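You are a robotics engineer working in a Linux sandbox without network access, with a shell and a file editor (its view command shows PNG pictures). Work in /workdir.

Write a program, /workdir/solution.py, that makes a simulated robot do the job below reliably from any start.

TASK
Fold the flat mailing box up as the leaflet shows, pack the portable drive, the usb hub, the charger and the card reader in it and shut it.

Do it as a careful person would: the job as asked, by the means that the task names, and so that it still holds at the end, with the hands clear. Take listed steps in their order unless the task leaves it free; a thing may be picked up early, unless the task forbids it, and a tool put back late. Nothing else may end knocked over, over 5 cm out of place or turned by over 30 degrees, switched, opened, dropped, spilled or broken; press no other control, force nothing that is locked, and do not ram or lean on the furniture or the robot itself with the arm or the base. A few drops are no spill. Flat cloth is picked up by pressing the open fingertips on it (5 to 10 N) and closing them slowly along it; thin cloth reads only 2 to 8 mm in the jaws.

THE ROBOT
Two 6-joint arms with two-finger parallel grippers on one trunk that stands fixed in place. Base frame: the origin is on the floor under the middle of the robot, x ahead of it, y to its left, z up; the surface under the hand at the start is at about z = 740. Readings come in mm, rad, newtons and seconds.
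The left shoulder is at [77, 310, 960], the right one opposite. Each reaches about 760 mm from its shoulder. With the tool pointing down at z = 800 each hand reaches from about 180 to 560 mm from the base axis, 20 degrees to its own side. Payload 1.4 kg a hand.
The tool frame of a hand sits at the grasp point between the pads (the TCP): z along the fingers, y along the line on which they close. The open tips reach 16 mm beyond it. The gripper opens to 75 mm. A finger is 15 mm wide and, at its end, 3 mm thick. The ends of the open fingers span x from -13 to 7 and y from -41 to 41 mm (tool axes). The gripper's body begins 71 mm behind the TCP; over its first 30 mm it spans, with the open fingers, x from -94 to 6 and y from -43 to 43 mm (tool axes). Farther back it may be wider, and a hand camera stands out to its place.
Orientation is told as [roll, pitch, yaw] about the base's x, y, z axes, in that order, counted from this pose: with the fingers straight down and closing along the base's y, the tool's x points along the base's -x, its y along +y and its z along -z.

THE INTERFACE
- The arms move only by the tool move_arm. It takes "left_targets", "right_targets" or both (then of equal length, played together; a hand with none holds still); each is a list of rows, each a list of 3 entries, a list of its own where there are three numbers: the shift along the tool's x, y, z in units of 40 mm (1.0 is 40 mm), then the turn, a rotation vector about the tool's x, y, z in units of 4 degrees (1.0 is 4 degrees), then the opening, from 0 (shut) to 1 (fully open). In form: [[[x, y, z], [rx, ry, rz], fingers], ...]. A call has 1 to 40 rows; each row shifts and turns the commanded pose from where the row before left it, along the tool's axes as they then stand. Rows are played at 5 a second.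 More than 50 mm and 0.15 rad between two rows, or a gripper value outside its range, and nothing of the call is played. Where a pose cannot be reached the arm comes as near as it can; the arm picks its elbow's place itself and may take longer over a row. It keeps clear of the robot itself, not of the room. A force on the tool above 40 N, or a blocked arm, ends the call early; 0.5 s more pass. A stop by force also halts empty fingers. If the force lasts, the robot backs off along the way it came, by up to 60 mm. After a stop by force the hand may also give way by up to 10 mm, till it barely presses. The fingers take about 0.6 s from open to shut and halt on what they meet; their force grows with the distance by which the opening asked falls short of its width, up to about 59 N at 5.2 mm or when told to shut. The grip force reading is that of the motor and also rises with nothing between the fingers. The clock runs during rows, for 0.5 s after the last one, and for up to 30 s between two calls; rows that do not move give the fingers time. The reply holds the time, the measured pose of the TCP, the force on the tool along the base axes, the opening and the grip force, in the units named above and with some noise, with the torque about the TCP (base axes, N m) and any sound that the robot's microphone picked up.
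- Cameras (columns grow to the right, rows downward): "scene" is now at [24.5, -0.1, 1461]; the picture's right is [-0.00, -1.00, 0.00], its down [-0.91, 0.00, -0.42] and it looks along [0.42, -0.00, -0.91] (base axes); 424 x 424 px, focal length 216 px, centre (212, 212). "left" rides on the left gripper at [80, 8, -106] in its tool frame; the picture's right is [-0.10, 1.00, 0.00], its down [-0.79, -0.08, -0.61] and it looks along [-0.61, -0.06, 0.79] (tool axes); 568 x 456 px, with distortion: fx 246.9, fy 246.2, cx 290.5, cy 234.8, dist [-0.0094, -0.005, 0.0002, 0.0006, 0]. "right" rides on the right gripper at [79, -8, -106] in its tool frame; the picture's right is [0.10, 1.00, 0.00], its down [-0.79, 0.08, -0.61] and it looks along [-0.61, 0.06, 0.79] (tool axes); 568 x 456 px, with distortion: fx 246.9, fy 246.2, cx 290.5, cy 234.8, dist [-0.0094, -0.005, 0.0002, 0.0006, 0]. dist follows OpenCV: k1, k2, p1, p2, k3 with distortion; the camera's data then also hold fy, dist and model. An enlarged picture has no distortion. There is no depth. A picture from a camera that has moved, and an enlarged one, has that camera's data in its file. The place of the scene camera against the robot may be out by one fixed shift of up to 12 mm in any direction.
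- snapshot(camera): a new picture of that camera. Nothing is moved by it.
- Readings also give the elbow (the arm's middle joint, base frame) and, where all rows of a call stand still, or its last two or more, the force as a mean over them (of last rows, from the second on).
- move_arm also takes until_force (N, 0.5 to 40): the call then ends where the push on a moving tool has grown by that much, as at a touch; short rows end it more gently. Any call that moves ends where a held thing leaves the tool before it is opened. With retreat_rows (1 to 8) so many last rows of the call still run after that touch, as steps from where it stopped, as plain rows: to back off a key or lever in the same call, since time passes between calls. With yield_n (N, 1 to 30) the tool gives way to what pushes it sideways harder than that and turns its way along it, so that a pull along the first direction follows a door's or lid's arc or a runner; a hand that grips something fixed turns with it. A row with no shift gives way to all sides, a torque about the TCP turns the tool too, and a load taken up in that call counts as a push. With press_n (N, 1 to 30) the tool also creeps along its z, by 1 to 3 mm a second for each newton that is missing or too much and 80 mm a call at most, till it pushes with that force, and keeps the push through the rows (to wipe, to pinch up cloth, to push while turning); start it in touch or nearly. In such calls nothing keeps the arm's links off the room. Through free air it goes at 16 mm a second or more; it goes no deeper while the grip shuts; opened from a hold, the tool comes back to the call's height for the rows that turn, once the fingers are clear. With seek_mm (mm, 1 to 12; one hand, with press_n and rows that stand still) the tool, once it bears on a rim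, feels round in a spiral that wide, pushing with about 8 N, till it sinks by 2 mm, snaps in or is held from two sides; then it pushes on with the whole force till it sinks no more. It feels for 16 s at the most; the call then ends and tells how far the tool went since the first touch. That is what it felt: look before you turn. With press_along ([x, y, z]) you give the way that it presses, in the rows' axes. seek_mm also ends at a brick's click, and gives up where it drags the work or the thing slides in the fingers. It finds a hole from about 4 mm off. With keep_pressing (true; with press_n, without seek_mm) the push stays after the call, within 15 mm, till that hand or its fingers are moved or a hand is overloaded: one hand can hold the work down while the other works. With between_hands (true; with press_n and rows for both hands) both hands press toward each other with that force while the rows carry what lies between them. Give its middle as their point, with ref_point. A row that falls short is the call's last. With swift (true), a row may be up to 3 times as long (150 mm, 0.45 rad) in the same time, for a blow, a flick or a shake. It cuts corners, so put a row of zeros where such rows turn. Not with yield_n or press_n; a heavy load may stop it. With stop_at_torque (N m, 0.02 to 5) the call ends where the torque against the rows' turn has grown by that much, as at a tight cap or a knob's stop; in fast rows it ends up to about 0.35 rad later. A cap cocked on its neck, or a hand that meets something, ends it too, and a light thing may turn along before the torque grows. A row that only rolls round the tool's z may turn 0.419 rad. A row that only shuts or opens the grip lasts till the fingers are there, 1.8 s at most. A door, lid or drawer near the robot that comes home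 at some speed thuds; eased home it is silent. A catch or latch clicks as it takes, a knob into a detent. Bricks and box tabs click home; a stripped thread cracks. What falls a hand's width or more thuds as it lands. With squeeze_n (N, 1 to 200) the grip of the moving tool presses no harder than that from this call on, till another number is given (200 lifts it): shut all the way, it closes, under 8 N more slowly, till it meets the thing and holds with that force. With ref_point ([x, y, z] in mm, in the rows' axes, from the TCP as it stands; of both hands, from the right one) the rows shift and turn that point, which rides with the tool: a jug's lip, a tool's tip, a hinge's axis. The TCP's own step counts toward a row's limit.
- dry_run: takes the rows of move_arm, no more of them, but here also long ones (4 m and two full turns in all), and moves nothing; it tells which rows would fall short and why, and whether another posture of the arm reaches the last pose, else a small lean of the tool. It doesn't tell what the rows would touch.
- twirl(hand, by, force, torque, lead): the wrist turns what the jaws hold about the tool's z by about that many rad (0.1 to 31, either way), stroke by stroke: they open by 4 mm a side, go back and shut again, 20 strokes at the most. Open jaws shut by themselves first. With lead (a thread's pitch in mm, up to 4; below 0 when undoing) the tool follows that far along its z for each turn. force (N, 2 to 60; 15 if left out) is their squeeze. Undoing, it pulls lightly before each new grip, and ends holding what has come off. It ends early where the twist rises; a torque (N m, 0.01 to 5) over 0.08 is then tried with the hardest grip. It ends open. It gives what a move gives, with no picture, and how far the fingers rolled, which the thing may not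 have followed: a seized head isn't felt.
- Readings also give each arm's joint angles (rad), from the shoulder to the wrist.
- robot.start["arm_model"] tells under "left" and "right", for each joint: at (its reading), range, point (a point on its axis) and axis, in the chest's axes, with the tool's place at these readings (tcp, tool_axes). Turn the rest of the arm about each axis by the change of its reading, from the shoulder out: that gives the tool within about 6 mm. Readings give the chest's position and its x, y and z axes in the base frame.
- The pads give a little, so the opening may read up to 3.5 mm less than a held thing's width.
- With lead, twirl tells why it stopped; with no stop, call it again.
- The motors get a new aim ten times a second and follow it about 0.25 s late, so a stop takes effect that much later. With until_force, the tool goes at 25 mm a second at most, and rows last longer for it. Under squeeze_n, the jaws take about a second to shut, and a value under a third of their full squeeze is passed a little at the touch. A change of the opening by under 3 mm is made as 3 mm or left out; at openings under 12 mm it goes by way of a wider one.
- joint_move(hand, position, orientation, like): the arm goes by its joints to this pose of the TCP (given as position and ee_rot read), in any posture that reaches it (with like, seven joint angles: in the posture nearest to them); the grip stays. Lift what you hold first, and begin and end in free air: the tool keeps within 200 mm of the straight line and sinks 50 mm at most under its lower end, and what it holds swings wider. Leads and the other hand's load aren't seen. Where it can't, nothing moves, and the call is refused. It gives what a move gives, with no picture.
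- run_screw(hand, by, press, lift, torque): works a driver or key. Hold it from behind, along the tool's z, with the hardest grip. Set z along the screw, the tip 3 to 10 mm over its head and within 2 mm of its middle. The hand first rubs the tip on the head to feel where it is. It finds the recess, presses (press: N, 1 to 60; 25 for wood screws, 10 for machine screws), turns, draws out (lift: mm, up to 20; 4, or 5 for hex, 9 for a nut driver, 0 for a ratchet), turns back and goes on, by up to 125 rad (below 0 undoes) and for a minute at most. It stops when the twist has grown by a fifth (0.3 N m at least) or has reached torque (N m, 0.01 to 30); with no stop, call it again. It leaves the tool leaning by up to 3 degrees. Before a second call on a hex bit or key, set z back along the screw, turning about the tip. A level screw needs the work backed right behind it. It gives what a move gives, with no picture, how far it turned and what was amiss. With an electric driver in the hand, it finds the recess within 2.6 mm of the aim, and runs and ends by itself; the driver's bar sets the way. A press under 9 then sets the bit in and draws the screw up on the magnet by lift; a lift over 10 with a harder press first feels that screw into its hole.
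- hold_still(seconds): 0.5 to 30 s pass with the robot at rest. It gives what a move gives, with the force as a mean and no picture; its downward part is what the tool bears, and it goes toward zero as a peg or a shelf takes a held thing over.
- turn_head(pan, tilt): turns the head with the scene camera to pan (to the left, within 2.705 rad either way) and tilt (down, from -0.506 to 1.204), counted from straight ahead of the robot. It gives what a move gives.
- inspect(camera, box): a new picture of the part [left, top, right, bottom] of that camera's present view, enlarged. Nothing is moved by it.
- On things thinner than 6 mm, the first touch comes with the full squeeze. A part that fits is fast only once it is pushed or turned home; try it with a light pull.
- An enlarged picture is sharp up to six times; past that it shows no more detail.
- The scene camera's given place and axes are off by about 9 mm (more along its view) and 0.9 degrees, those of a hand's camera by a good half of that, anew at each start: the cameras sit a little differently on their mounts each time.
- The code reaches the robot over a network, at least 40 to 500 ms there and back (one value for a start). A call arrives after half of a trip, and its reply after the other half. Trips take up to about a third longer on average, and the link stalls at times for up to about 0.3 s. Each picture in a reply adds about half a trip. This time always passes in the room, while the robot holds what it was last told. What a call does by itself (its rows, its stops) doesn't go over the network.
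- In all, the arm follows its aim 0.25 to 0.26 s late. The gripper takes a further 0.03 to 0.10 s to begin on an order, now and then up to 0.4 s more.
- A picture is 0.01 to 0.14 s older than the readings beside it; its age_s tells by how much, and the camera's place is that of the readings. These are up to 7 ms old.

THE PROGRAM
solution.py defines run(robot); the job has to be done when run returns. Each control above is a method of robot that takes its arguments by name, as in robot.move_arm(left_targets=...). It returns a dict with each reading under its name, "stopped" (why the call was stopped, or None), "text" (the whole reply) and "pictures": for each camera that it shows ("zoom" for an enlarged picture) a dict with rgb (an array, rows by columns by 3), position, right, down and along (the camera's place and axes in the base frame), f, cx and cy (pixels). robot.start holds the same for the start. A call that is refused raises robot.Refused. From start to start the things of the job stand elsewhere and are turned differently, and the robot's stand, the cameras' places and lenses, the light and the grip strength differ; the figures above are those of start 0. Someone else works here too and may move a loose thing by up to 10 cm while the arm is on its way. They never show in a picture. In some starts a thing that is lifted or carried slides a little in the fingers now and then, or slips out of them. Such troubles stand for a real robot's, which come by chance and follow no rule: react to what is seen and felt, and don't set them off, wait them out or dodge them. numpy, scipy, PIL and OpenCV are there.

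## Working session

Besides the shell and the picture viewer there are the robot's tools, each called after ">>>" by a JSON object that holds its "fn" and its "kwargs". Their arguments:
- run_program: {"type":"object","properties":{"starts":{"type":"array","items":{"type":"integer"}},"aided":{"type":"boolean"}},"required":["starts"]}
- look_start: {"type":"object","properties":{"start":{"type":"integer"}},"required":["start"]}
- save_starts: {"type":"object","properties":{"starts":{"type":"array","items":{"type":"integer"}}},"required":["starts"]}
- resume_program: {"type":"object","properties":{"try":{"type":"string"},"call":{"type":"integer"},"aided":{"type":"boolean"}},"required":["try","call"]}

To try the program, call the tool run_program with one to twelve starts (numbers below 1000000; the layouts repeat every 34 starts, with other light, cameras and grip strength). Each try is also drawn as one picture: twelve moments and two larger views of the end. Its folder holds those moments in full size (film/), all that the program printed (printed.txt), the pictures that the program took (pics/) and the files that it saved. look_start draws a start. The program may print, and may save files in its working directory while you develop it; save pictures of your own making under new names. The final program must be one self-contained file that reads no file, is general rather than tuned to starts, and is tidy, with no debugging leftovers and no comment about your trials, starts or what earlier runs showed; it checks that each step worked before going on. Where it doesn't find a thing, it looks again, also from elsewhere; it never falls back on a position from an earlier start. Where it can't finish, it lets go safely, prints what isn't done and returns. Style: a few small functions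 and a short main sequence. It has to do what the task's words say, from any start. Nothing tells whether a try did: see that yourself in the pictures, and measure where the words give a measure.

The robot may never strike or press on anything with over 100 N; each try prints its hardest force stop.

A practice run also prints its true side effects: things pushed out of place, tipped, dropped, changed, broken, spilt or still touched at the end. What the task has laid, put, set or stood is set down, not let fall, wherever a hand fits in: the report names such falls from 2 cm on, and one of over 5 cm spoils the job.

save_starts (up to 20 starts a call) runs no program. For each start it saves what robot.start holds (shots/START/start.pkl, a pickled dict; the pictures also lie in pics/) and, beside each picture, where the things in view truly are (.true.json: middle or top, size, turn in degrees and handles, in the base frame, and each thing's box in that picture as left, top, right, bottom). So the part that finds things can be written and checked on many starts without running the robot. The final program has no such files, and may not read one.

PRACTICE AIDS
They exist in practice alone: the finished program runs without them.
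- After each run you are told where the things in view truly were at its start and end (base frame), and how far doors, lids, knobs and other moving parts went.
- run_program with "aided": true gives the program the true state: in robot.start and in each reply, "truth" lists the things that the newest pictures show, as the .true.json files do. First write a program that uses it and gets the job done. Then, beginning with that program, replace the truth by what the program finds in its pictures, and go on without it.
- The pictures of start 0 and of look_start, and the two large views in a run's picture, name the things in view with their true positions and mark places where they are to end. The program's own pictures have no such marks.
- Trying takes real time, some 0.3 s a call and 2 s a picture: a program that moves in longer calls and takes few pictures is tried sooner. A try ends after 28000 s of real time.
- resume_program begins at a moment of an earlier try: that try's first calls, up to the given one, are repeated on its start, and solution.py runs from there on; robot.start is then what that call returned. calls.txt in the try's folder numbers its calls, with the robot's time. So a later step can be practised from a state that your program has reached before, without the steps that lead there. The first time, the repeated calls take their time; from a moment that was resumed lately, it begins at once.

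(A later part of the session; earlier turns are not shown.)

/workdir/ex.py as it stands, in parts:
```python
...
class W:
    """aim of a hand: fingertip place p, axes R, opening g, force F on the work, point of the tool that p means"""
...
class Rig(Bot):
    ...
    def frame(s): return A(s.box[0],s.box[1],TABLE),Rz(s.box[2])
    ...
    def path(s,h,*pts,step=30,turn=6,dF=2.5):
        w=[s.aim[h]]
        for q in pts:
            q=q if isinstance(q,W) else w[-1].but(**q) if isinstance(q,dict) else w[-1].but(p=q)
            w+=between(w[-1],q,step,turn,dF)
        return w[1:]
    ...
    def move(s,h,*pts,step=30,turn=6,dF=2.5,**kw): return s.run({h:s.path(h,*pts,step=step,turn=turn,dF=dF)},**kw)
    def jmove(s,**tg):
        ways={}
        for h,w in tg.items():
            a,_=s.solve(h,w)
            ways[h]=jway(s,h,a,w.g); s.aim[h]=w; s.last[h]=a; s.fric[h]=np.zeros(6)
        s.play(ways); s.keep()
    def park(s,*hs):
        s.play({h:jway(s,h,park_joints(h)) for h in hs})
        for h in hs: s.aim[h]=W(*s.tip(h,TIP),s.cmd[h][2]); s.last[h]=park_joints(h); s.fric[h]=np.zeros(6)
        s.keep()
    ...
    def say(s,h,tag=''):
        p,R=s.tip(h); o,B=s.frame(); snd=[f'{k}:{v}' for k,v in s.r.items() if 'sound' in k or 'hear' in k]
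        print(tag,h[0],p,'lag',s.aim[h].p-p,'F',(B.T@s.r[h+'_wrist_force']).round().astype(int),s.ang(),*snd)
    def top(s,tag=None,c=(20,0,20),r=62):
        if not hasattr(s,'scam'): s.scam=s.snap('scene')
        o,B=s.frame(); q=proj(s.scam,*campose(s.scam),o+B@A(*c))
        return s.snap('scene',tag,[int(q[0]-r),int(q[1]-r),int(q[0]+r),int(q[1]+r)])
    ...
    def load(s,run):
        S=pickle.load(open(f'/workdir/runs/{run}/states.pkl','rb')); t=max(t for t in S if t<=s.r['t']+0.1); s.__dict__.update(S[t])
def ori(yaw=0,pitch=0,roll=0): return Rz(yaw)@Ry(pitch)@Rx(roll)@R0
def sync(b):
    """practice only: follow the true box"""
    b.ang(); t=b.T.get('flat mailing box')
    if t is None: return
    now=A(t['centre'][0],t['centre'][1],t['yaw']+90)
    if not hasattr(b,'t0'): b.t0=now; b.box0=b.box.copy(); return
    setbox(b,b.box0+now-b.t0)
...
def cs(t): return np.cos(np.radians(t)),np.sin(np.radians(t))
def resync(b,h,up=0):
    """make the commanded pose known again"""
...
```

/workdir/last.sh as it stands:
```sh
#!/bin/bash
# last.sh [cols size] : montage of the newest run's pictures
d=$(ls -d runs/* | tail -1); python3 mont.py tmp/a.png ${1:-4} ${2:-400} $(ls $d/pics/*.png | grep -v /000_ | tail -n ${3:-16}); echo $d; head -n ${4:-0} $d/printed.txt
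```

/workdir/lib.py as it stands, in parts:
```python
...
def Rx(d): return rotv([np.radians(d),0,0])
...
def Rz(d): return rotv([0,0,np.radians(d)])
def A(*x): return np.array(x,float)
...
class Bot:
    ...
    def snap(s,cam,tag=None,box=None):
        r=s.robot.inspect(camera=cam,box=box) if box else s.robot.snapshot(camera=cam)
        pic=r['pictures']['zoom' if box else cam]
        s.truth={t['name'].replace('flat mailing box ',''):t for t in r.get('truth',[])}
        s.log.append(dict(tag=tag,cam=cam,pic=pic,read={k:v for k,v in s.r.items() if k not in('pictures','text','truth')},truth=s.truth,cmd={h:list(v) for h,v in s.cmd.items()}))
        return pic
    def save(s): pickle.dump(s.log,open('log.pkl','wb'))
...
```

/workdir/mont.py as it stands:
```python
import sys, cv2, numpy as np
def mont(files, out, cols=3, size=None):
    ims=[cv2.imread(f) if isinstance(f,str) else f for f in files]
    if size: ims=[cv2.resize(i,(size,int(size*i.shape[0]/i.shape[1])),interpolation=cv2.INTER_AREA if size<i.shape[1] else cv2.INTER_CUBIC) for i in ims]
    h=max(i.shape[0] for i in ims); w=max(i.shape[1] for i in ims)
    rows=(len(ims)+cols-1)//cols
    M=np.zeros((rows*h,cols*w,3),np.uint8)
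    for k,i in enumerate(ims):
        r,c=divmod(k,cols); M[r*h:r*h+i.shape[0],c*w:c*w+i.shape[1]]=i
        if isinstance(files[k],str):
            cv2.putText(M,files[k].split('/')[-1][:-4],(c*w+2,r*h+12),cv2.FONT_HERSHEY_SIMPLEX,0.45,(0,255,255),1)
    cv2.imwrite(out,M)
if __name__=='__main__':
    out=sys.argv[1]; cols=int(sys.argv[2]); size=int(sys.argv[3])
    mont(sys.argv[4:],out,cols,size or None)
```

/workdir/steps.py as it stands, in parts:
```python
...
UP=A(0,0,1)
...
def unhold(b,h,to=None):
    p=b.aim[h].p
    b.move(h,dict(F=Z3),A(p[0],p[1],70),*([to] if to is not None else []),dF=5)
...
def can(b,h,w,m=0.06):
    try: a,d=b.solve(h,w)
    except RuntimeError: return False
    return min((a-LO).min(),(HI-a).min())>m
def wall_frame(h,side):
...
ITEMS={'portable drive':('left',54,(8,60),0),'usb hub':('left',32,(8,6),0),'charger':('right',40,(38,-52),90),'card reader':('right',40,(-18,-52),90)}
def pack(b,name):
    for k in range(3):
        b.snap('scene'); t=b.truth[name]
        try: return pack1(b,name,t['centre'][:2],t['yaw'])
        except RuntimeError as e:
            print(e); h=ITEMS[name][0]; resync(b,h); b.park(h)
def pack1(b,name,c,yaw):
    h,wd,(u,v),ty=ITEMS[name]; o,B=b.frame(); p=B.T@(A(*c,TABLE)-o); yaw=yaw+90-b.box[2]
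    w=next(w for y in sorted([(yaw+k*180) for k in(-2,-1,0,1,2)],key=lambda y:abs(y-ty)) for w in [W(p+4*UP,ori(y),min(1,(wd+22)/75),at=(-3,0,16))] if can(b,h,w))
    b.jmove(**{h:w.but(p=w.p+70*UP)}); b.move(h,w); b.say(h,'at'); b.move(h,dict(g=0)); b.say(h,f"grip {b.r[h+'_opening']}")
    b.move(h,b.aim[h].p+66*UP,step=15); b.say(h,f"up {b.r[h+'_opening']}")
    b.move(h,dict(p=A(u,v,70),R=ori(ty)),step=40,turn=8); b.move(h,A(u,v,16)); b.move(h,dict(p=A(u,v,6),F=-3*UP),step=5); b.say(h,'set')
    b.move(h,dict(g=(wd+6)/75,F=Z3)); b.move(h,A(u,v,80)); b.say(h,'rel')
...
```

>>> {"fn": "resume_program", "kwargs": {"try": "runs/042_start0", "call": 219, "aided": true}}

```text
start 0: the program ran to its end; ended at 577 s after 65 calls; force stops 0; side effects: none; picture: runs/045_start0/film.png
truly, at the start (base frame, mm): flat mailing box middle [350.0, -32.0, 741.0], turned -90.0 degrees; portable drive middle [295.0, 263.0, 748.0], turned -107.0 degrees; flat mailing box inside top [352.0, -32.0, 743.0], turned -90.0 degrees; usb hub middle [529.0, 177.0, 749.0], turned -27.0 degrees; charger middle [278.0, -281.0, 750.0], turned 28.0 degrees; card reader middle [498.0, -258.0, 748.0], turned -143.0 degrees; key brush middle [245.0, 445.0, 781.0], turned -90.0 degrees; lens pen middle [245.0, 505.0, 773.0], turned -90.0 degrees; flat mailing box right side middle [350.0, -156.0, 741.0], turned to 0.0 degrees (shut 90.0, open 0.0); flat mailing box right front ear middle [253.0, -156.0, 741.0], turned to -0.0 degrees (shut 90.0, open 0.0); air bulb middle [245.0, 385.0, 784.0], turned -90.0 degrees; flat mailing box front wall middle [256.0, -32.0, 741.0], turned to -0.0 degrees (shut 90.0, open 0.0); flat mailing box wall top middle [230.0,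 -32.0, 741.0], turned to -0.0 degrees (shut 90.0, open 0.0); flat mailing box inner wall middle [205.0, -32.0, 741.0], turned to 0.0 degrees (shut 90.0, open 0.0); flat mailing box right back ear middle [444.0, -156.0, 741.0], turned to 0.0 degrees (shut 90.0, open 0.0); flat mailing box back wall middle [445.0, -32.0, 741.0], turned to -0.0 degrees (shut 90.0, open 0.0)
truly, at the end (base frame, mm): flat mailing box middle [358.0, -19.0, 741.0], turned -93.0 degrees; portable drive middle [381.0, 34.0, 751.0], turned -93.0 degrees; flat mailing box inside top [360.0, -19.0, 743.0], turned -93.0 degrees; usb hub middle [531.0, 178.0, 749.0], turned -26.0 degrees; charger middle [278.0, -281.0, 750.0], turned 28.0 degrees; card reader middle [504.0, -255.0, 748.0], turned -146.0 degrees; key brush middle [245.0, 445.0, 781.0], turned -90.0 degrees; air bulb middle [245.0, 385.0, 784.0], turned -90.0 degrees; lens pen middle [245.0, 505.0, 773.0], turned -90.0 degrees; purple cloth middle [446.0, 296.0, 760.0], its own corners [[392.0, 222.0, 742.0], [460.0, 269.0, 741.0], [571.0, 291.0, 741.0], [341.0, 377.0, 741.0]], 31% lying open; kit tray middle [426.0, 540.0, 753.0], turned -90.0 degrees; flat mailing box right side middle [352.0, -121.0, 764.0], turned to 89.4 degrees (shut 90.0, open 0.0); flat mailing box right front ear middle [285.0, -88.0, 764.0], turned to 89.6 degrees (shut 90.0, open 0.0); flat mailing box right back ear middle [421.0, -99.0, 764.0], turned to 91.7 degrees (shut 90.0, open 0.0); flat mailing box left side middle [364.0, 82.0, 764.0], turned to 91.1 degrees (shut 90.0, open 0.0); flat mailing box wall top middle [289.0, -15.0, 786.0], turned to 91.8 degrees (shut 90.0, open 0.0)
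truly, parts that move: flat mailing box right side turns from 90 (shut) to 0 (open) degrees: 0 at the start, 0 to 89.4 on the way, 89.4 at the end; flat mailing box right front ear turns from 90 (shut) to 0 (open) degrees: -0 at the start, -0 to 89.6 on the way, 89.6 at the end; flat mailing box front wall turns from 90 (shut) to 0 (open) degrees: -0 at the start, -0 to 89.4 on the way, 89.4 at the end; flat mailing box wall top turns from 90 (shut) to 0 (open) degrees: -0 at the start, -0 to 91.9 on the way, 91.8 at the end; flat mailing box inner wall turns from 90 (shut) to 0 (open) degrees: 0 at the start, 0 to 87.3 on the way, 87.3 at the end; flat mailing box right back ear turns from 90 (shut) to 0 (open) degrees: 0 at the start, 0 to 92 on the way, 91.7 at the end; flat mailing box back wall turns from 90 (shut) to 0 (open) degrees: -0 at the start, -0 to 33.6 on the way, 6.3 at the end; flat mailing box right lid wing turns from 90 (shut) to 0 (open) degrees: 1.4 at the start, 1.4 to 1.4 on the way, 1.4 at the end
BW=30 FW=89 IW=87 LBE=87 LS=91 L=-1 RBE=92 RFE=90 RS=89 WT=92 | 361,-23,741 y-3 t0
rel l [ 7.3  4.7 80.4] lag [ 0.7  1.3 -0.4] F [ 0 -1 -1] BW=30 FW=89 IW=87 LBE=87 LS=91 L=-1 RBE=92 RFE=90 RS=89 WT=92 | 361,-19,741 y-3 t0
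TEXT ["right hand out of reach, approached as far as the arm can: row 1 (row 1: the arm would meet the robot's body; short by 4.0 mm and 0.0 rad)"]
short
resync right [-0.1  0.1 -0.4] [ 0.1  0.  -0.1]
TEXT ["right hand out of reach, approached as far as the arm can: row 1 (row 1: the arm would meet the robot's body; short by 5.0 mm and 0.0 rad)"]
short
resync right [0.3 0.1 0. ] [0. 0. 0.]
TEXT ["right hand out of reach, approached as far as the arm can: row 1 (row 1: the arm would meet the robot's body; short by 4.0 mm and 0.0 rad)"]
short
resync right [ 0.  -0.2  0.1] [ 0.  -0.  -0.1]
at r [ 138.6 -223.    15.2] lag [ -3.5   0.6 -11.2] F [-1 -1  6] BW=30 L=-1 RBE=92 RFE=90 RLW=1 RS=89 | 361,-19,741 y-3 t0
grip 0.0 r [ 142.  -220.5   15.9] lag [ -6.8  -1.9 -11.9] F [1 0 6] BW=30 L=-1 RBE=92 RFE=90 RLW=1 RS=89 | 361,-19,741 y-3 t0
up 0.0 r [ 134.4 -223.6   69.3] lag [0.8 1.2 0.7] F [-1  0 -1] BW=30 L=-1 RBE=92 RFE=90 RLW=1 RS=89 | 361,-19,741 y-3 t0
set r [-22.2 -53.    3.7] lag [4.2 1.  2.3] F [0 0 6] BW=30 FW=89 IW=87 LBE=87 LS=91 RBE=92 RFE=90 RS=89 WT=92 | 361,-19,741 y-3 t0
rel r [-19.3 -49.7  80.2] lag [ 1.3 -2.3 -0.2] F [0 1 0] BW=30 FW=89 IW=87 LBE=87 LS=91 RBE=92 RFE=90 RLW=1 RS=89 WT=92 | 358,-19,741 y-3 t0
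hold l [-68.4  62.4  48.1] lag [ 0.4 -2.4 -1.1] F [-2  3 13] BW=30 FW=89 IW=87 LBE=87 LS=91 L=-1 RBE=92 RFE=90 RS=89 WT=92 | 358,-19,741 y-3 t0
10 r [181.2 -73.2  16.5] lag [3.4 3.2 6. ] F [-1  0  0] BW=7 FW=89 IW=87 LS=91 L=-2 RBE=92 RFE=90 RLW=1 WT=92 | 358,-19,741 y-3 t0
0 r [178.6 -74.2   3.4] lag [ 8.   4.2 -0.8] F [-2 -2 15] FW=89 IW=87 LS=91 RBE=92 RFE=90 RLW=1 WT=92 | 358,-19,741 y-3 t0
up r [158.4 -70.5  74.1] lag [0.4 0.5 2.1] F [ 1  1 -1] BW=6 FW=89 IW=87 LBE=87 LS=91 RBE=92 RFE=90 RLW=1 WT=92 | 358,-19,741 y-3 t0
wait r [158.3 -70.5  74. ] lag [0.5 0.5 2.2] F [1 1 1] BW=6 FW=89 IW=87 LBE=87 LS=91 RBE=92 RFE=90 RLW=1 WT=92 | 358,-19,741 y-3 t0
wait r [158.1 -70.5  74.4] lag [0.7 0.5 1.8] F [ 1  0 -1] BW=6 FW=89 IW=87 LBE=87 LS=91 RBE=92 RFE=90 RLW=1 WT=92 | 358,-19,741 y-3 t0
free l [-71.4  61.7  69.2] lag [ 3.4 -1.7  0.8] F [-1  0 -1] BW=6 FW=89 IW=87 LBE=87 LS=91 RBE=92 RFE=90 RLW=1 WT=92 | 358,-19,741 y-3 t0
 r [ -80.9 -366.   229.1] lag [0. 0. 0.] F [1 0 0] LS=91 RBE=92 RFE=90 RS=89 WT=92 | 358,-19,741 y-3 t0
```

```bash
cd /workdir; head -16 runs/045_start0/printed.txt | cut -c1-200; ./last.sh 2 600 2
```

```text
resync left [0.  0.3 0. ] [-0.2 -0.1  0.2]
resync right [ 0.3  0.2 -0.1] [ 0.  -0.   0.1]
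at l [-96.1 288.8   3.7] lag [ 2.8 -0.9  0.3] F [1 0 0] FW=89 IW=87 LBE=92 LS=92 WT=92 | 353,-29,741 y-3 t0
grip 53.4 l [-96.3 289.1   3.6] lag [ 2.9 -1.1  0.4] F [1 1 2] FW=89 IW=87 LBE=92 LS=92 WT=92 | 353,-29,741 y-3 t0
up 53.4 l [-93.8 288.6  69.9] lag [ 0.5 -0.7  0.1] F [ 0  0 -2] FW=89 IW=87 LBE=92 LS=92 WT=92 | 353,-29,741 y-3 t0
set l [ 5.6 60.8  6.9] lag [ 2.4 -0.8 -0.9] F [2 2 7] BW=30 FW=89 IW=87 LBE=87 LS=92 L=-1 RBE=92 RFE=90 RS=89 WT=92 | 361,-26,741 y-2 t0
rel l [ 8.6 59.8 80.4] lag [-0.6  0.2 -0.4] F [ 1 -1 -1] BW=30 FW=89 IW=87 LBE=87 LS=91 L=-1 RBE=92 RFE=90 RS=89 WT=92 | 361,-23,741 y-3 t0
at l [147.4 211.8  17.9] lag [ -2.8   1.8 -13.9] F [-4  2  6] BW=30 IW=87 LBE=87 LS=91 L=-1 RBE=92 WT=92 | 361,-23,741 y-3 t0
grip 0.0 l [154.1 208.9  18.5] lag [ -9.5   4.7 -14.5] F [-1  1  4] BW=30 IW=87 LBE=87 LS=91 L=-1 RBE=92 WT=92 | 361,-23,741 y-3 t0
up 0.0 l [145.9 212.9  71. ] lag [-1.3  0.7 -1. ] F [ 3 -1  0] BW=30 FW=89 IW=87 LBE=87 LS=91 L=-1 WT=92 | 361,-23,741 y-3 t0
set l [5.1 4.5 1.9] lag [2.9 1.5 4.1] F [-3  1  4] BW=30 FW=89 IW=87 LBE=87 LS=91 L=-1 RBE=92 RFE=90 RS=89 WT=92 | 361,-23,741 y-3 t0
rel l [ 7.3  4.7 80.4] lag [ 0.7  1.3 -0.4] F [ 0 -1 -1] BW=30 FW=89 IW=87 LBE=87 LS=91 L=-1 RBE=92 RFE=90 RS=89 WT=92 | 361,-19,741 y-3 t0
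TEXT ["right hand out of reach, approached as far as the arm can: row 1 (row 1: the arm would meet the robot's body; short by 4.0 mm and 0.0 rad)"]
short
resync right [-0.1  0.1 -0.4] [ 0.1  0.  -0.1]
TEXT ["right hand out of reach, approached as far as the arm can: row 1 (row 1: the arm would meet the robot's body; short by 5.0 mm and 0.0 rad)"]
runs/045_start0
```

View /workdir/tmp/a.png

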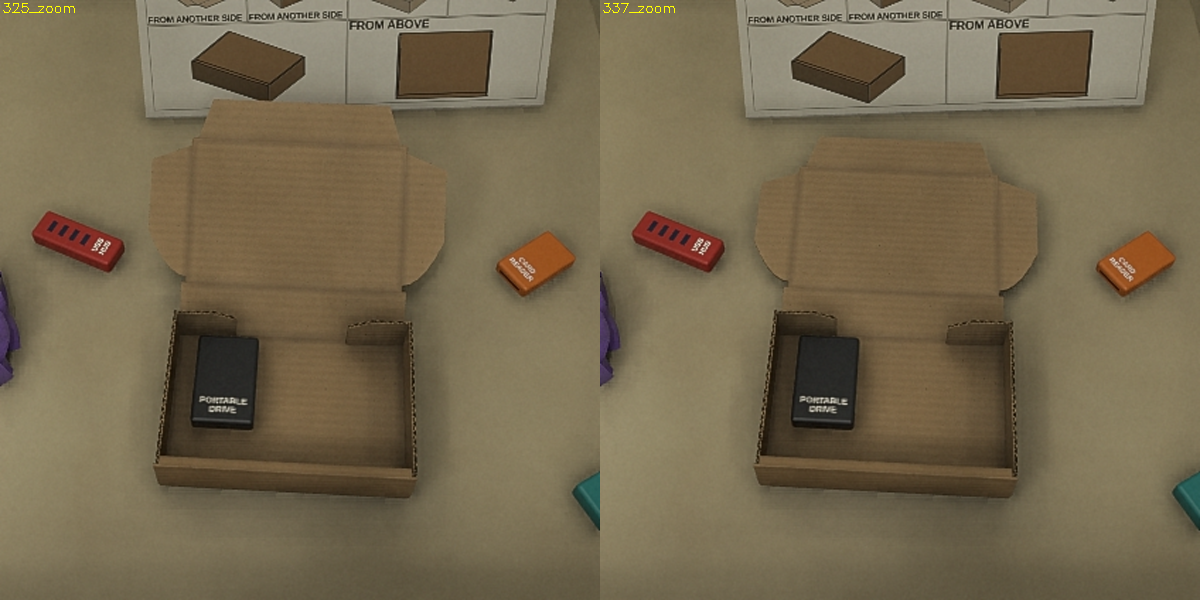

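```bash
cd /workdir; python3 - <<'E'
s=open('steps.py').read()
s=s.replace('''b.snap('scene'); t=b.truth[name]
        try: return pack1(b,name,t['centre'][:2],t['yaw'])''','''b.snap('scene'); t=b.truth[name]; x=b.truth['flat mailing box']
        try: return pack1(b,name,Rz(-x['yaw']-90)@(A(*t['centre'])-x['centre'])*[1,1,0],t['yaw']-x['yaw'])''')
s=s.replace('''def pack1(b,name,c,yaw):
    h,wd,(u,v),ty=ITEMS[name]; o,B=b.frame(); p=B.T@(A(*c,TABLE)-o); yaw=yaw+90-b.box[2]''','''def pack1(b,name,p,yaw):
    h,wd,(u,v),ty=ITEMS[name]''')
s=s.replace('''    return min((a-LO).min(),(HI-a).min())>m''','''    p,R=fk(h,a); c=p+R@A(80,0,-106)
    return min((a-LO).min(),(HI-a).min())>m and (c[0]>200 or c[2]>868)''')
s=s.replace("ori(y),min(1","ori(y,pitch),min(1").replace("for w in [W(p+4*UP,","for pitch in (0,) for w in [W(p+4*UP,")
open('steps.py','w').write(s)
E
python3 - <<'E'
import pickle; D=pickle.load(open('/workdir/cal0.pkl','rb')); print(D['box'],D['left'].x,D['right'].x)
E
```

```text
[371.  -32.2   0.2] [ 0.3  0.5  0.6 -8.  -0.9  4.1 -7.3  3.4 10.4 -0.1 -1.5  0.1  3.8  0.4 -3.1 -0.1  0.1  0.3  0.   0.1 -0.2  0.4  1.   2.3] [-0.2  0.6  0.7 -1.2  0.6  0.8 22.7  1.2  7.1 -0.  -0.6  0.1 -4.3 -4.2 -0.9  0.3 -0.6  0.3 -0.   0.   0.   0.5  1.5  0.3]
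```

>>> {"fn": "resume_program", "kwargs": {"try": "runs/042_start0", "call": 219, "aided": true}}

```text
start 0: the program ran to its end; ended at 546 s after 59 calls; force stops 0; side effects: none; picture: runs/046_start0/film.png
truly, at the start (base frame, mm): flat mailing box middle [350.0, -32.0, 741.0], turned -90.0 degrees; portable drive middle [295.0, 263.0, 748.0], turned -107.0 degrees; flat mailing box inside top [352.0, -32.0, 743.0], turned -90.0 degrees; usb hub middle [529.0, 177.0, 749.0], turned -27.0 degrees; charger middle [278.0, -281.0, 750.0], turned 28.0 degrees; card reader middle [498.0, -258.0, 748.0], turned -143.0 degrees; key brush middle [245.0, 445.0, 781.0], turned -90.0 degrees; lens pen middle [245.0, 505.0, 773.0], turned -90.0 degrees; flat mailing box right side middle [350.0, -156.0, 741.0], turned to 0.0 degrees (shut 90.0, open 0.0); flat mailing box right front ear middle [253.0, -156.0, 741.0], turned to -0.0 degrees (shut 90.0, open 0.0); air bulb middle [245.0, 385.0, 784.0], turned -90.0 degrees; flat mailing box front wall middle [256.0, -32.0, 741.0], turned to -0.0 degrees (shut 90.0, open 0.0); flat mailing box wall top middle [230.0, -32.0, 741.0], turned to -0.0 degrees (shut 90.0, open 0.0); flat mailing box inner wall middle [205.0, -32.0, 741.0], turned to 0.0 degrees (shut 90.0, open 0.0); flat mailing box right back ear middle [444.0, -156.0, 741.0], turned to 0.0 degrees (shut 90.0, open 0.0); flat mailing box back wall middle [445.0, -32.0, 741.0], turned to -0.0 degrees (shut 90.0, open 0.0)
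truly, at the end (base frame, mm): flat mailing box middle [354.0, -23.0, 741.0], turned -92.0 degrees; portable drive middle [366.0, 33.0, 751.0], turned -92.0 degrees; flat mailing box inside top [356.0, -23.0, 743.0], turned -92.0 degrees; usb hub middle [529.0, 177.0, 749.0], turned -27.0 degrees; charger middle [383.0, -78.0, 753.0], turned -3.0 degrees; card reader middle [328.0, -87.0, 751.0], turned -3.0 degrees; key brush middle [245.0, 445.0, 781.0], turned -90.0 degrees; air bulb middle [245.0, 385.0, 784.0], turned -90.0 degrees; lens pen middle [245.0, 505.0, 773.0], turned -90.0 degrees; purple cloth middle [446.0, 296.0, 760.0], its own corners [[392.0, 222.0, 742.0], [460.0, 269.0, 741.0], [571.0, 291.0, 741.0], [341.0, 377.0, 741.0]], 31% lying open; kit tray middle [426.0, 540.0, 753.0], turned -90.0 degrees; flat mailing box right side middle [350.0, -125.0, 764.0], turned to 89.4 degrees (shut 90.0, open 0.0); flat mailing box right front ear middle [283.0, -93.0, 764.0], turned to 89.6 degrees (shut 90.0, open 0.0); flat mailing box right back ear middle [420.0, -102.0, 764.0], turned to 87.8 degrees (shut 90.0, open 0.0); flat mailing box left side middle [359.0, 78.0, 764.0], turned to 91.3 degrees (shut 90.0, open 0.0); flat mailing box wall top middle [286.0, -20.0, 786.0], turned to 91.9 degrees (shut 90.0, open 0.0)
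truly, parts that move: flat mailing box right side turns from 90 (shut) to 0 (open) degrees: 0 at the start, 0 to 89.4 on the way, 89.4 at the end; flat mailing box right front ear turns from 90 (shut) to 0 (open) degrees: -0 at the start, -0 to 89.6 on the way, 89.6 at the end; flat mailing box front wall turns from 90 (shut) to 0 (open) degrees: -0 at the start, -0 to 89.4 on the way, 89.4 at the end; flat mailing box wall top turns from 90 (shut) to 0 (open) degrees: -0 at the start, -0 to 91.9 on the way, 91.9 at the end; flat mailing box inner wall turns from 90 (shut) to 0 (open) degrees: 0 at the start, 0 to 87.3 on the way, 87.2 at the end; flat mailing box right back ear turns from 90 (shut) to 0 (open) degrees: 0 at the start, 0 to 92 on the way, 87.8 at the end; flat mailing box back wall turns from 90 (shut) to 0 (open) degrees: -0 at the start, -0 to 33.6 on the way, 6.4 at the end; flat mailing box right lid wing turns from 90 (shut) to 0 (open) degrees: 1.4 at the start, 1.4 to 1.4 on the way, 1.4 at the end
 0.1 0.3] [ 0.1 -0.   0. ]
left cannot reach [164.3 207.9  74. ] [-10.9  78.6  13.2  96.3   0.6  69.6] [0. 0. 0. 0. 0. 0.]
resync left [0.1 0.1 0.1] [0. 0. 0.]
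at r [ -66.1 -263.1    3.2] lag [3.8 0.5 0.8] F [0 0 1] FW=89 IW=87 RBE=92 RFE=90 RLW=1 RS=89 WT=92 | 354,-22,741 y-3 t0
grip 39.3 r [ -66.  -262.6    3.2] lag [ 3.7 -0.   0.8] F [2 1 3] FW=89 IW=87 RBE=92 RFE=90 RLW=1 RS=89 WT=92 | 354,-22,741 y-3 t0
up 39.3 r [ -62.8 -261.9   70.2] lag [ 0.5 -0.8 -0.2] F [ 1  0 -1] FW=89 IW=87 RBE=92 RFE=90 RLW=1 RS=89 WT=92 | 354,-22,741 y-3 t0
set r [ 31.2 -51.5   3.8] lag [ 6.8 -0.5  2.2] F [-2  0  5] BW=33 FW=89 IW=87 LBE=92 RBE=92 RFE=90 RLW=1 RS=89 WT=92 | 354,-22,741 y-3 t0
rel r [ 35.6 -49.8  80.9] lag [ 2.4 -2.2 -0.9] F [ 0 -1  0] BW=33 FW=89 IW=87 LBE=92 RBE=88 RFE=90 RLW=1 RS=89 WT=92 | 354,-23,741 y-3 t0
at r [ 156.5 -226.1    3.5] lag [-0.4 -1.   0.5] F [0 0 1] BW=33 RBE=88 RFE=90 RLW=1 RS=89 | 354,-23,741 y-3 t0
grip 39.0 r [ 155.6 -226.4    3.4] lag [ 0.5 -0.8  0.6] F [-1  0  2] BW=33 RBE=88 RFE=90 RLW=1 RS=89 | 354,-23,741 y-3 t0
up 39.0 r [ 154.7 -226.8   66.6] lag [ 1.4 -0.4  3.4] F [-1  0 -1] BW=33 RBE=88 RFE=90 RLW=1 RS=89 | 354,-23,741 y-3 t0
set r [-22.7 -52.6   6.2] lag [ 4.7  0.6 -0.2] F [0 1 6] BW=33 FW=89 IW=87 LBE=92 LS=91 RBE=88 RFE=90 RLW=1 RS=89 WT=92 | 354,-23,741 y-3 t0
rel r [-19.5 -52.8  79.9] lag [1.5 0.8 0.1] F [ 0  0 -1] BW=33 FW=89 IW=87 LBE=92 LS=91 RBE=88 RFE=90 RLW=1 RS=89 WT=92 | 354,-23,741 y-3 t0
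hold l [-67.7  64.2  48.3] lag [-0.3 -4.2 -1.3] F [ 0  3 11] BW=33 FW=89 IW=87 LBE=92 LS=91 RBE=88 RFE=90 RS=89 WT=92 | 354,-23,741 y-3 t0
10 r [180.9 -73.1  15.3] lag [3.7 3.1 7.2] F [-1 -1  0] BW=6 FW=89 IW=87 LBE=92 LS=91 L=-2 RBE=88 RLW=1 WT=92 | 354,-23,741 y-3 t0
0 r [179.5 -73.9   3.7] lag [ 7.1  3.9 -1.1] F [-2 -1 15] FW=89 IW=87 LBE=92 LS=91 RBE=88 RLW=1 WT=92 | 354,-23,741 y-3 t0
up r [158.2 -70.   74.2] lag [ 0.7 -0.   2. ] F [ 1  1 -1] BW=6 FW=89 IW=87 LBE=92 LS=91 RBE=88 RFE=90 RLW=1 WT=92 | 354,-23,741 y-3 t0
wait r [158.1 -69.9  74.1] lag [ 0.8 -0.1  2.1] F [2 1 0] BW=6 FW=89 IW=87 LBE=92 LS=91 RBE=88 RFE=90 RLW=1 WT=92 | 354,-23,741 y-2 t0
wait r [158.  -69.8  74.2] lag [ 0.9 -0.2  2. ] F [ 2  0 -1] BW=6 FW=89 IW=87 LBE=92 LS=91 RBE=88 RFE=90 RLW=1 WT=92 | 354,-23,741 y-2 t0
free l [-68.3  61.9  70.8] lag [ 0.3 -1.9 -0.8] F [0 0 0] BW=6 FW=89 IW=87 LBE=92 LS=91 RBE=88 RFE=90 RLW=1 WT=92 | 354,-23,741 y-2 t0
 r [ -78.4 -365.2  229.6] lag [0. 0. 0.] F [ 2 -1  0] LS=91 RBE=88 RFE=90 RS=89 WT=92 | 354,-23,741 y-2 t0
```

```bash
cd /workdir; cat >> steps.py <<'E'
def fold_flat(b,h,P,yaw,wd,hp,hpitch,pitch,wait=2):
    o=OTHER[h]; sg=SIGN[h]; Q=Rz(yaw); d=Q@A(0,-sg,0); P=A(*P,0); r=wd-7
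    def R(lean): return Q@Rx(-lean*sg)@ori(0,pitch)
    def st(t,f,r=r,fr=0):
        c,s=cs(t); return dict(p=P-d*(r*c+2*s)+UP*(1.3+r*s-3*c),F=f*(s*d+c*UP)+fr*(c*d-s*UP))
    H=W((*hp,70),Q@Rx(20*sg)@ori(0,hpitch),0); w=W(P-d*(wd+14)+70*UP,R(35),0,at=(3,0,16))
    b.jmove(**{o:H,h:w}); b.move(h,w.p-58*UP); b.move(h,dict(p=w.p-68*UP,F=-2*UP),P-d*(wd-5)+2*UP,step=8); b.say(h,'under'); b.top(c=(100,0,20),r=70)
    b.move(o,H.p-45*UP); b.move(o,dict(p=H.p-67*UP,F=-6*UP),dict(F=-20*UP),step=6,dF=4); b.say(o,'hold'); b.say(h,'')
    b.move(h,st(20,3,wd-4,3),st(30,4,wd-4,3),st(45,5,wd-5,2),st(60,5),dict(st(70,4),R=R(20)),step=5); b.say(h,'70')
    b.move(h,*[st(t,4) for t in range(80,131,10)],step=8); b.say(h,'130'); b.move(h,st(140,8),st(155,14),st(170,24),step=8); b.say(h,'over')
    b.r=b.robot.hold_still(seconds=wait); b.say(h,'held')
    b.move(h,st(130,2),st(110,0),P-8*d+70*UP,step=12,dF=4); b.say(h,'rel'); unhold(b,o); b.say(o,'free')
E
cat > solution.py <<'E'
import sys; sys.path.insert(0,'/workdir')
from steps import *
def run(robot):
    b=Rig(robot,'/workdir/cal0.pkl')
    try: go(b)
    finally: b.save()
def go(b):
    b.t0=A(350,-32,0); b.box0=b.box.copy(); resync(b,'left'); resync(b,'right'); b.top(c=(100,0,20),r=70); sync(b)
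    fold_flat(b,'right',(178,-97),0,33,(172,45),-28,-16); sync(b)
    fold_flat(b,'left',(178,97),0,33,(172,-45),-28,-16)
    b.park('left','right'); b.top(c=(100,0,20),r=70); b.say('right')
E
python3 fake.py; tail -2 runs/046_start0/calls.txt
```

```text
ok 49.4
277 545.9 s move_arm
278 546.0 s inspect
```

>>> {"fn": "resume_program", "kwargs": {"try": "runs/046_start0", "call": 278, "aided": true}}

```text
start 0: the program crashed; ended at 557 s after 10 calls; force stops 1, the hardest at 40 N; side effects: parcel lid is still touched; picture: runs/047_start0/film.png
truly, at the start (base frame, mm): flat mailing box middle [350.0, -32.0, 741.0], turned -90.0 degrees; portable drive middle [295.0, 263.0, 748.0], turned -107.0 degrees; flat mailing box inside top [352.0, -32.0, 743.0], turned -90.0 degrees; usb hub middle [529.0, 177.0, 749.0], turned -27.0 degrees; charger middle [278.0, -281.0, 750.0], turned 28.0 degrees; card reader middle [498.0, -258.0, 748.0], turned -143.0 degrees; key brush middle [245.0, 445.0, 781.0], turned -90.0 degrees; lens pen middle [245.0, 505.0, 773.0], turned -90.0 degrees; flat mailing box right side middle [350.0, -156.0, 741.0], turned to 0.0 degrees (shut 90.0, open 0.0); flat mailing box right front ear middle [253.0, -156.0, 741.0], turned to -0.0 degrees (shut 90.0, open 0.0); air bulb middle [245.0, 385.0, 784.0], turned -90.0 degrees; flat mailing box front wall middle [256.0, -32.0, 741.0], turned to -0.0 degrees (shut 90.0, open 0.0); flat mailing box wall top middle [230.0, -32.0, 741.0], turned to -0.0 degrees (shut 90.0, open 0.0); flat mailing box inner wall middle [205.0, -32.0, 741.0], turned to 0.0 degrees (shut 90.0, open 0.0); flat mailing box right back ear middle [444.0, -156.0, 741.0], turned to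 0.0 degrees (shut 90.0, open 0.0); flat mailing box back wall middle [445.0, -32.0, 741.0], turned to -0.0 degrees (shut 90.0, open 0.0)
truly, at the end (base frame, mm): flat mailing box middle [362.0, -8.0, 741.0], turned -88.0 degrees; portable drive middle [369.0, 47.0, 751.0], turned -88.0 degrees; flat mailing box inside top [364.0, -8.0, 743.0], turned -88.0 degrees; usb hub middle [531.0, 177.0, 749.0], turned -27.0 degrees; charger middle [314.0, -214.0, 750.0], turned 19.0 degrees; card reader middle [490.0, -266.0, 748.0], turned -142.0 degrees; flat mailing box right lid wing middle [552.0, -116.0, 745.0], turned to 1.4 degrees (shut 90.0, open 0.0); flat mailing box lid middle [546.0, -3.0, 745.0], turned to -1.6 degrees (shut 90.0, open 0.0); flat mailing box left lid wing middle [545.0, 111.0, 746.0], turned to 3.0 degrees (shut 90.0, open 0.0); flat mailing box back wall middle [457.0, -5.0, 743.0], turned to 2.6 degrees (shut 90.0, open 0.0); flat mailing box left back ear middle [428.0, 70.0, 763.0], turned to 92.0 degrees (shut 90.0, open 0.0); flat mailing box lid flap middle [630.0, 0.0, 747.0], turned to 0.9 degrees (shut 90.0, open 0.0); flat mailing box right back ear middle [432.0, -81.0, 763.0], turned to 91.8 degrees (shut 90.0, open 0.0); flat mailing box left side middle [360.0, 93.0, 764.0], turned to 91.3 degrees (shut 90.0, open 0.0); flat mailing box right side middle [365.0, -109.0, 764.0], turned to 91.0 degrees (shut 90.0, open 0.0); flat mailing box inner wall middle [298.0, -9.0, 764.0], turned to 87.4 degrees (shut 90.0, open 0.0)
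truly, parts that move: flat mailing box right side turns from 90 (shut) to 0 (open) degrees: 0 at the start, 0 to 91 on the way, 91 at the end; flat mailing box right front ear turns from 90 (shut) to 0 (open) degrees: -0 at the start, -0 to 89.6 on the way, 89.6 at the end; flat mailing box front wall turns from 90 (shut) to 0 (open) degrees: -0 at the start, -0 to 89.4 on the way, 89.4 at the end; flat mailing box wall top turns from 90 (shut) to 0 (open) degrees: -0 at the start, -0 to 91.9 on the way, 91.7 at the end; flat mailing box inner wall turns from 90 (shut) to 0 (open) degrees: 0 at the start, 0 to 87.4 on the way, 87.4 at the end; flat mailing box right back ear turns from 90 (shut) to 0 (open) degrees: 0 at the start, 0 to 92 on the way, 91.8 at the end; flat mailing box back wall turns from 90 (shut) to 0 (open) degrees: -0 at the start, -0 to 33.6 on the way, 2.6 at the end; flat mailing box right lid wing turns from 90 (shut) to 0 (open) degrees: 1.4 at the start, 1.4 to 1.4 on the way, 1.4 at the end
resync left [ 0.5 -0.4  0.1] [-0.1 -0.  -0.1]
resync right [-0.1  0.  -0.2] [ 0.1  0.1 -0.1]
under r [ 174.5 -143.3    1.6] lag [ 3.5 18.3  0.4] F [-4 -6  9] BW=32 LBE=92 LS=91 L=-1 RBE=92 RLW=1 RS=91 WT=92 | 362,-8,741 y2 t0
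TEXT ['stopped in row 6 (left hand): the force on the tool passed its limit at 40 N (the readings are from after the stop); the commanded pose is now the measured one']
Traceback (most recent call last):
  File "solution.py", line 5, in run
    try: go(b)
         ~~^^^
  File "solution.py", line 9, in go
    fold_flat(b,'right',(178,-97),0,33,(172,45),-28,-16); sync(b)
    ~~~~~~~~~^^^^^^^^^^^^^^^^^^^^^^^^^^^^^^^^^^^^^^^^^^^
  File "/workdir/steps.py", line 187, in fold_flat
    b.move(o,H.p-45*UP); b.move(o,dict(p=H.p-67*UP,F=-6*UP),dict(F=-20*UP),step=6,dF=4); b.say(o,'hold'); b.say(h,'')
                         ~~~~~~^^^^^^^^^^^^^^^^^^^^^^^^^^^^^^^^^^^^^^^^^^^^^^^^^^^^^^^^
  File "/workdir/ex.py", line 54, in move
    def move(s,h,*pts,step=30,turn=6,dF=2.5,**kw): return s.run({h:s.path(h,*pts,step=step,turn=turn,dF=dF)},**kw)
                                                          ~~~~~^^^^^^^^^^^^^^^^^^^^^^^^^^^^^^^^^^^^^^^^^^^^^^^^^^^
  File "/workdir/ex.py", line 49, in run
    r=s.play(out,**kw)
  File "/workdir/lib.py", line 35, in play
    if s.r['stopped']: raise RuntimeError(s.r['stopped'])
                       ^^^^^^^^^^^^^^^^^^^^^^^^^^^^^^^^^^
RuntimeError: stopped in row 6 (left hand): the force on the tool passed its limit at 40 N (the readings are from after the stop); the commanded pose is now the measured one
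```

View /workdir/runs/047_start0/film.png

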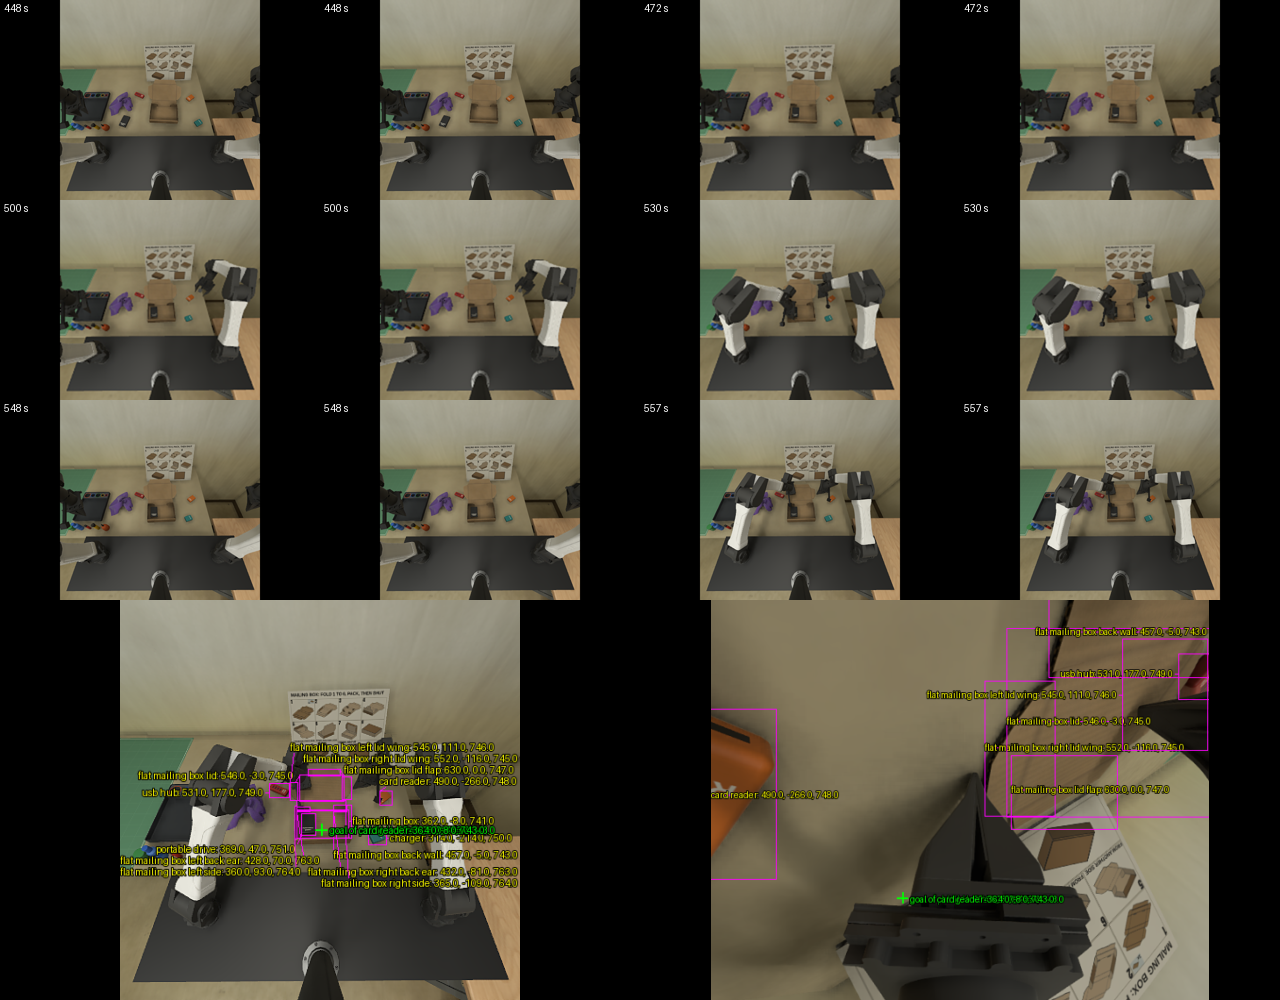

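```bash
cd /workdir; paste <(sed -n '192,198p;217,262p' runs/046_start0/calls.txt) <(sed -n '192,198p;217,262p' runs/047_start0/calls.txt) | cut -c1-150; head -8 runs/046_start0/printed.txt | cut -c1-170
```

```text
192 409.4 s move_arm	192 409.4 s move_arm
193 409.6 s snapshot	193 409.6 s snapshot
194 410.0 s inspect	194 410.0 s inspect
195 411.0 s joint_move	195 411.0 s joint_move
196 411.9 s joint_move	196 411.9 s joint_move
197 412.1 s snapshot	197 412.1 s snapshot
198 412.4 s inspect	198 412.4 s inspect
217 444.1 s move_arm	217 444.1 s move_arm
218 447.8 s move_arm	218 447.8 s move_arm
219 448.0 s inspect	219 448.0 s inspect
220 449.0 s joint_move	220 449.0 s joint_move
221 449.9 s joint_move	221 449.9 s joint_move
222 450.1 s snapshot	222 450.1 s snapshot
223 450.4 s inspect	223 450.4 s inspect
224 450.8 s snapshot	224 450.8 s snapshot
225 453.2 s move_arm	225 453.2 s move_arm
226 454.5 s move_arm	226 454.5 s move_arm
227 456.1 s move_arm	227 456.1 s move_arm
228 457.9 s move_arm	228 457.9 s move_arm
229 460.0 s move_arm	229 460.0 s move_arm
230 461.1 s move_arm	230 461.1 s move_arm
231 462.2 s move_arm	231 462.2 s move_arm
232 463.3 s move_arm	232 463.3 s move_arm
233 464.6 s move_arm	233 464.6 s move_arm
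234 468.4 s move_arm	234 468.4 s move_arm
235 468.6 s snapshot	235 468.6 s snapshot
236 469.6 s joint_move	236 469.6 s joint_move
237 470.5 s move_arm	237 470.5 s move_arm
238 470.7 s snapshot	238 470.7 s snapshot
239 471.8 s joint_move	239 471.8 s joint_move
240 472.6 s move_arm	240 472.6 s move_arm
241 472.9 s snapshot	241 472.9 s snapshot
242 473.9 s joint_move	242 473.9 s joint_move
243 474.8 s move_arm	243 474.8 s move_arm
244 475.7 s move_arm	244 475.7 s move_arm
245 475.9 s snapshot	245 475.9 s snapshot
246 481.7 s move_arm	246 481.7 s move_arm
247 483.0 s move_arm	247 483.0 s move_arm
248 484.6 s move_arm	248 484.6 s move_arm
249 486.4 s move_arm	249 486.4 s move_arm
250 488.3 s move_arm	250 488.0 s move_arm
251 489.4 s move_arm	251 489.1 s move_arm
252 490.6 s move_arm	252 490.2 s move_arm
253 491.6 s move_arm	253 491.3 s move_arm
254 493.0 s move_arm	254 492.6 s move_arm
255 496.7 s move_arm	255 496.3 s move_arm
256 496.9 s snapshot	256 496.5 s snapshot
257 500.5 s move_arm	257 500.1 s move_arm
258 501.8 s move_arm	258 501.5 s move_arm
259 503.5 s move_arm	259 502.8 s move_arm
260 505.2 s move_arm	260 504.5 s move_arm
261 509.5 s move_arm	261 508.8 s move_arm
262 510.6 s move_arm	262 509.9 s move_arm
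resync left [0.  0.3 0. ] [-0.2 -0.1  0.2]
resync right [ 0.3  0.2 -0.1] [ 0.  -0.   0.1]
at l [-76.2 289.5   3.4] lag [ 3.  -0.9  0.6] F [1 1 0] FW=89 IW=87 LBE=92 LS=92 WT=92 | 353,-29,741 y-3 t0
grip 53.4 l [-77.1 289.3   2.1] lag [ 3.9 -0.7  1.9] F [1 0 2] FW=89 IW=87 LBE=92 LS=92 WT=92 | 353,-29,741 y-3 t0
up 53.4 l [-73.3 288.3  68.9] lag [0.1 0.2 1.1] F [ 0  0 -2] FW=89 IW=87 LBE=92 LS=92 WT=92 | 353,-29,741 y-3 t0
set l [ 7.5 58.9  4.9] lag [0.5 1.1 1.1] F [ 2 -1  5] BW=33 FW=89 IW=87 LBE=92 LS=92 RBE=92 RFE=90 RS=89 WT=92 | 353,-26,741 y-3 t0
rel l [ 8.4 59.7 79.9] lag [-0.4  0.3  0.1] F [ 0 -1 -1] BW=33 FW=89 IW=87 LBE=92 LS=91 RBE=92 RFE=90 RS=89 WT=92 | 354,-22,741 y-3 t0
left cannot reach [164.3 207.9  74. ] [-10.9  78.6  13.2  96.3   0.6  69.6] [0. 0. 0. 0. 0. 0.]
```

```bash
cd /workdir; sed -i "s/dict(F=-20\*UP),step=6,dF=4); b.say(o,'hold')/step=6,dF=4); b.say(o,'hold'); b.move(o,dict(F=-14*UP),dF=4); b.say(o,'hold')/" steps.py
sed -i "s/^    fold_flat(b,'right'/    flatten(b); sync(b); fold_flat(b,'right'/" solution.py; python3 fake.py
```

```text
ok 67.80000000000001
```

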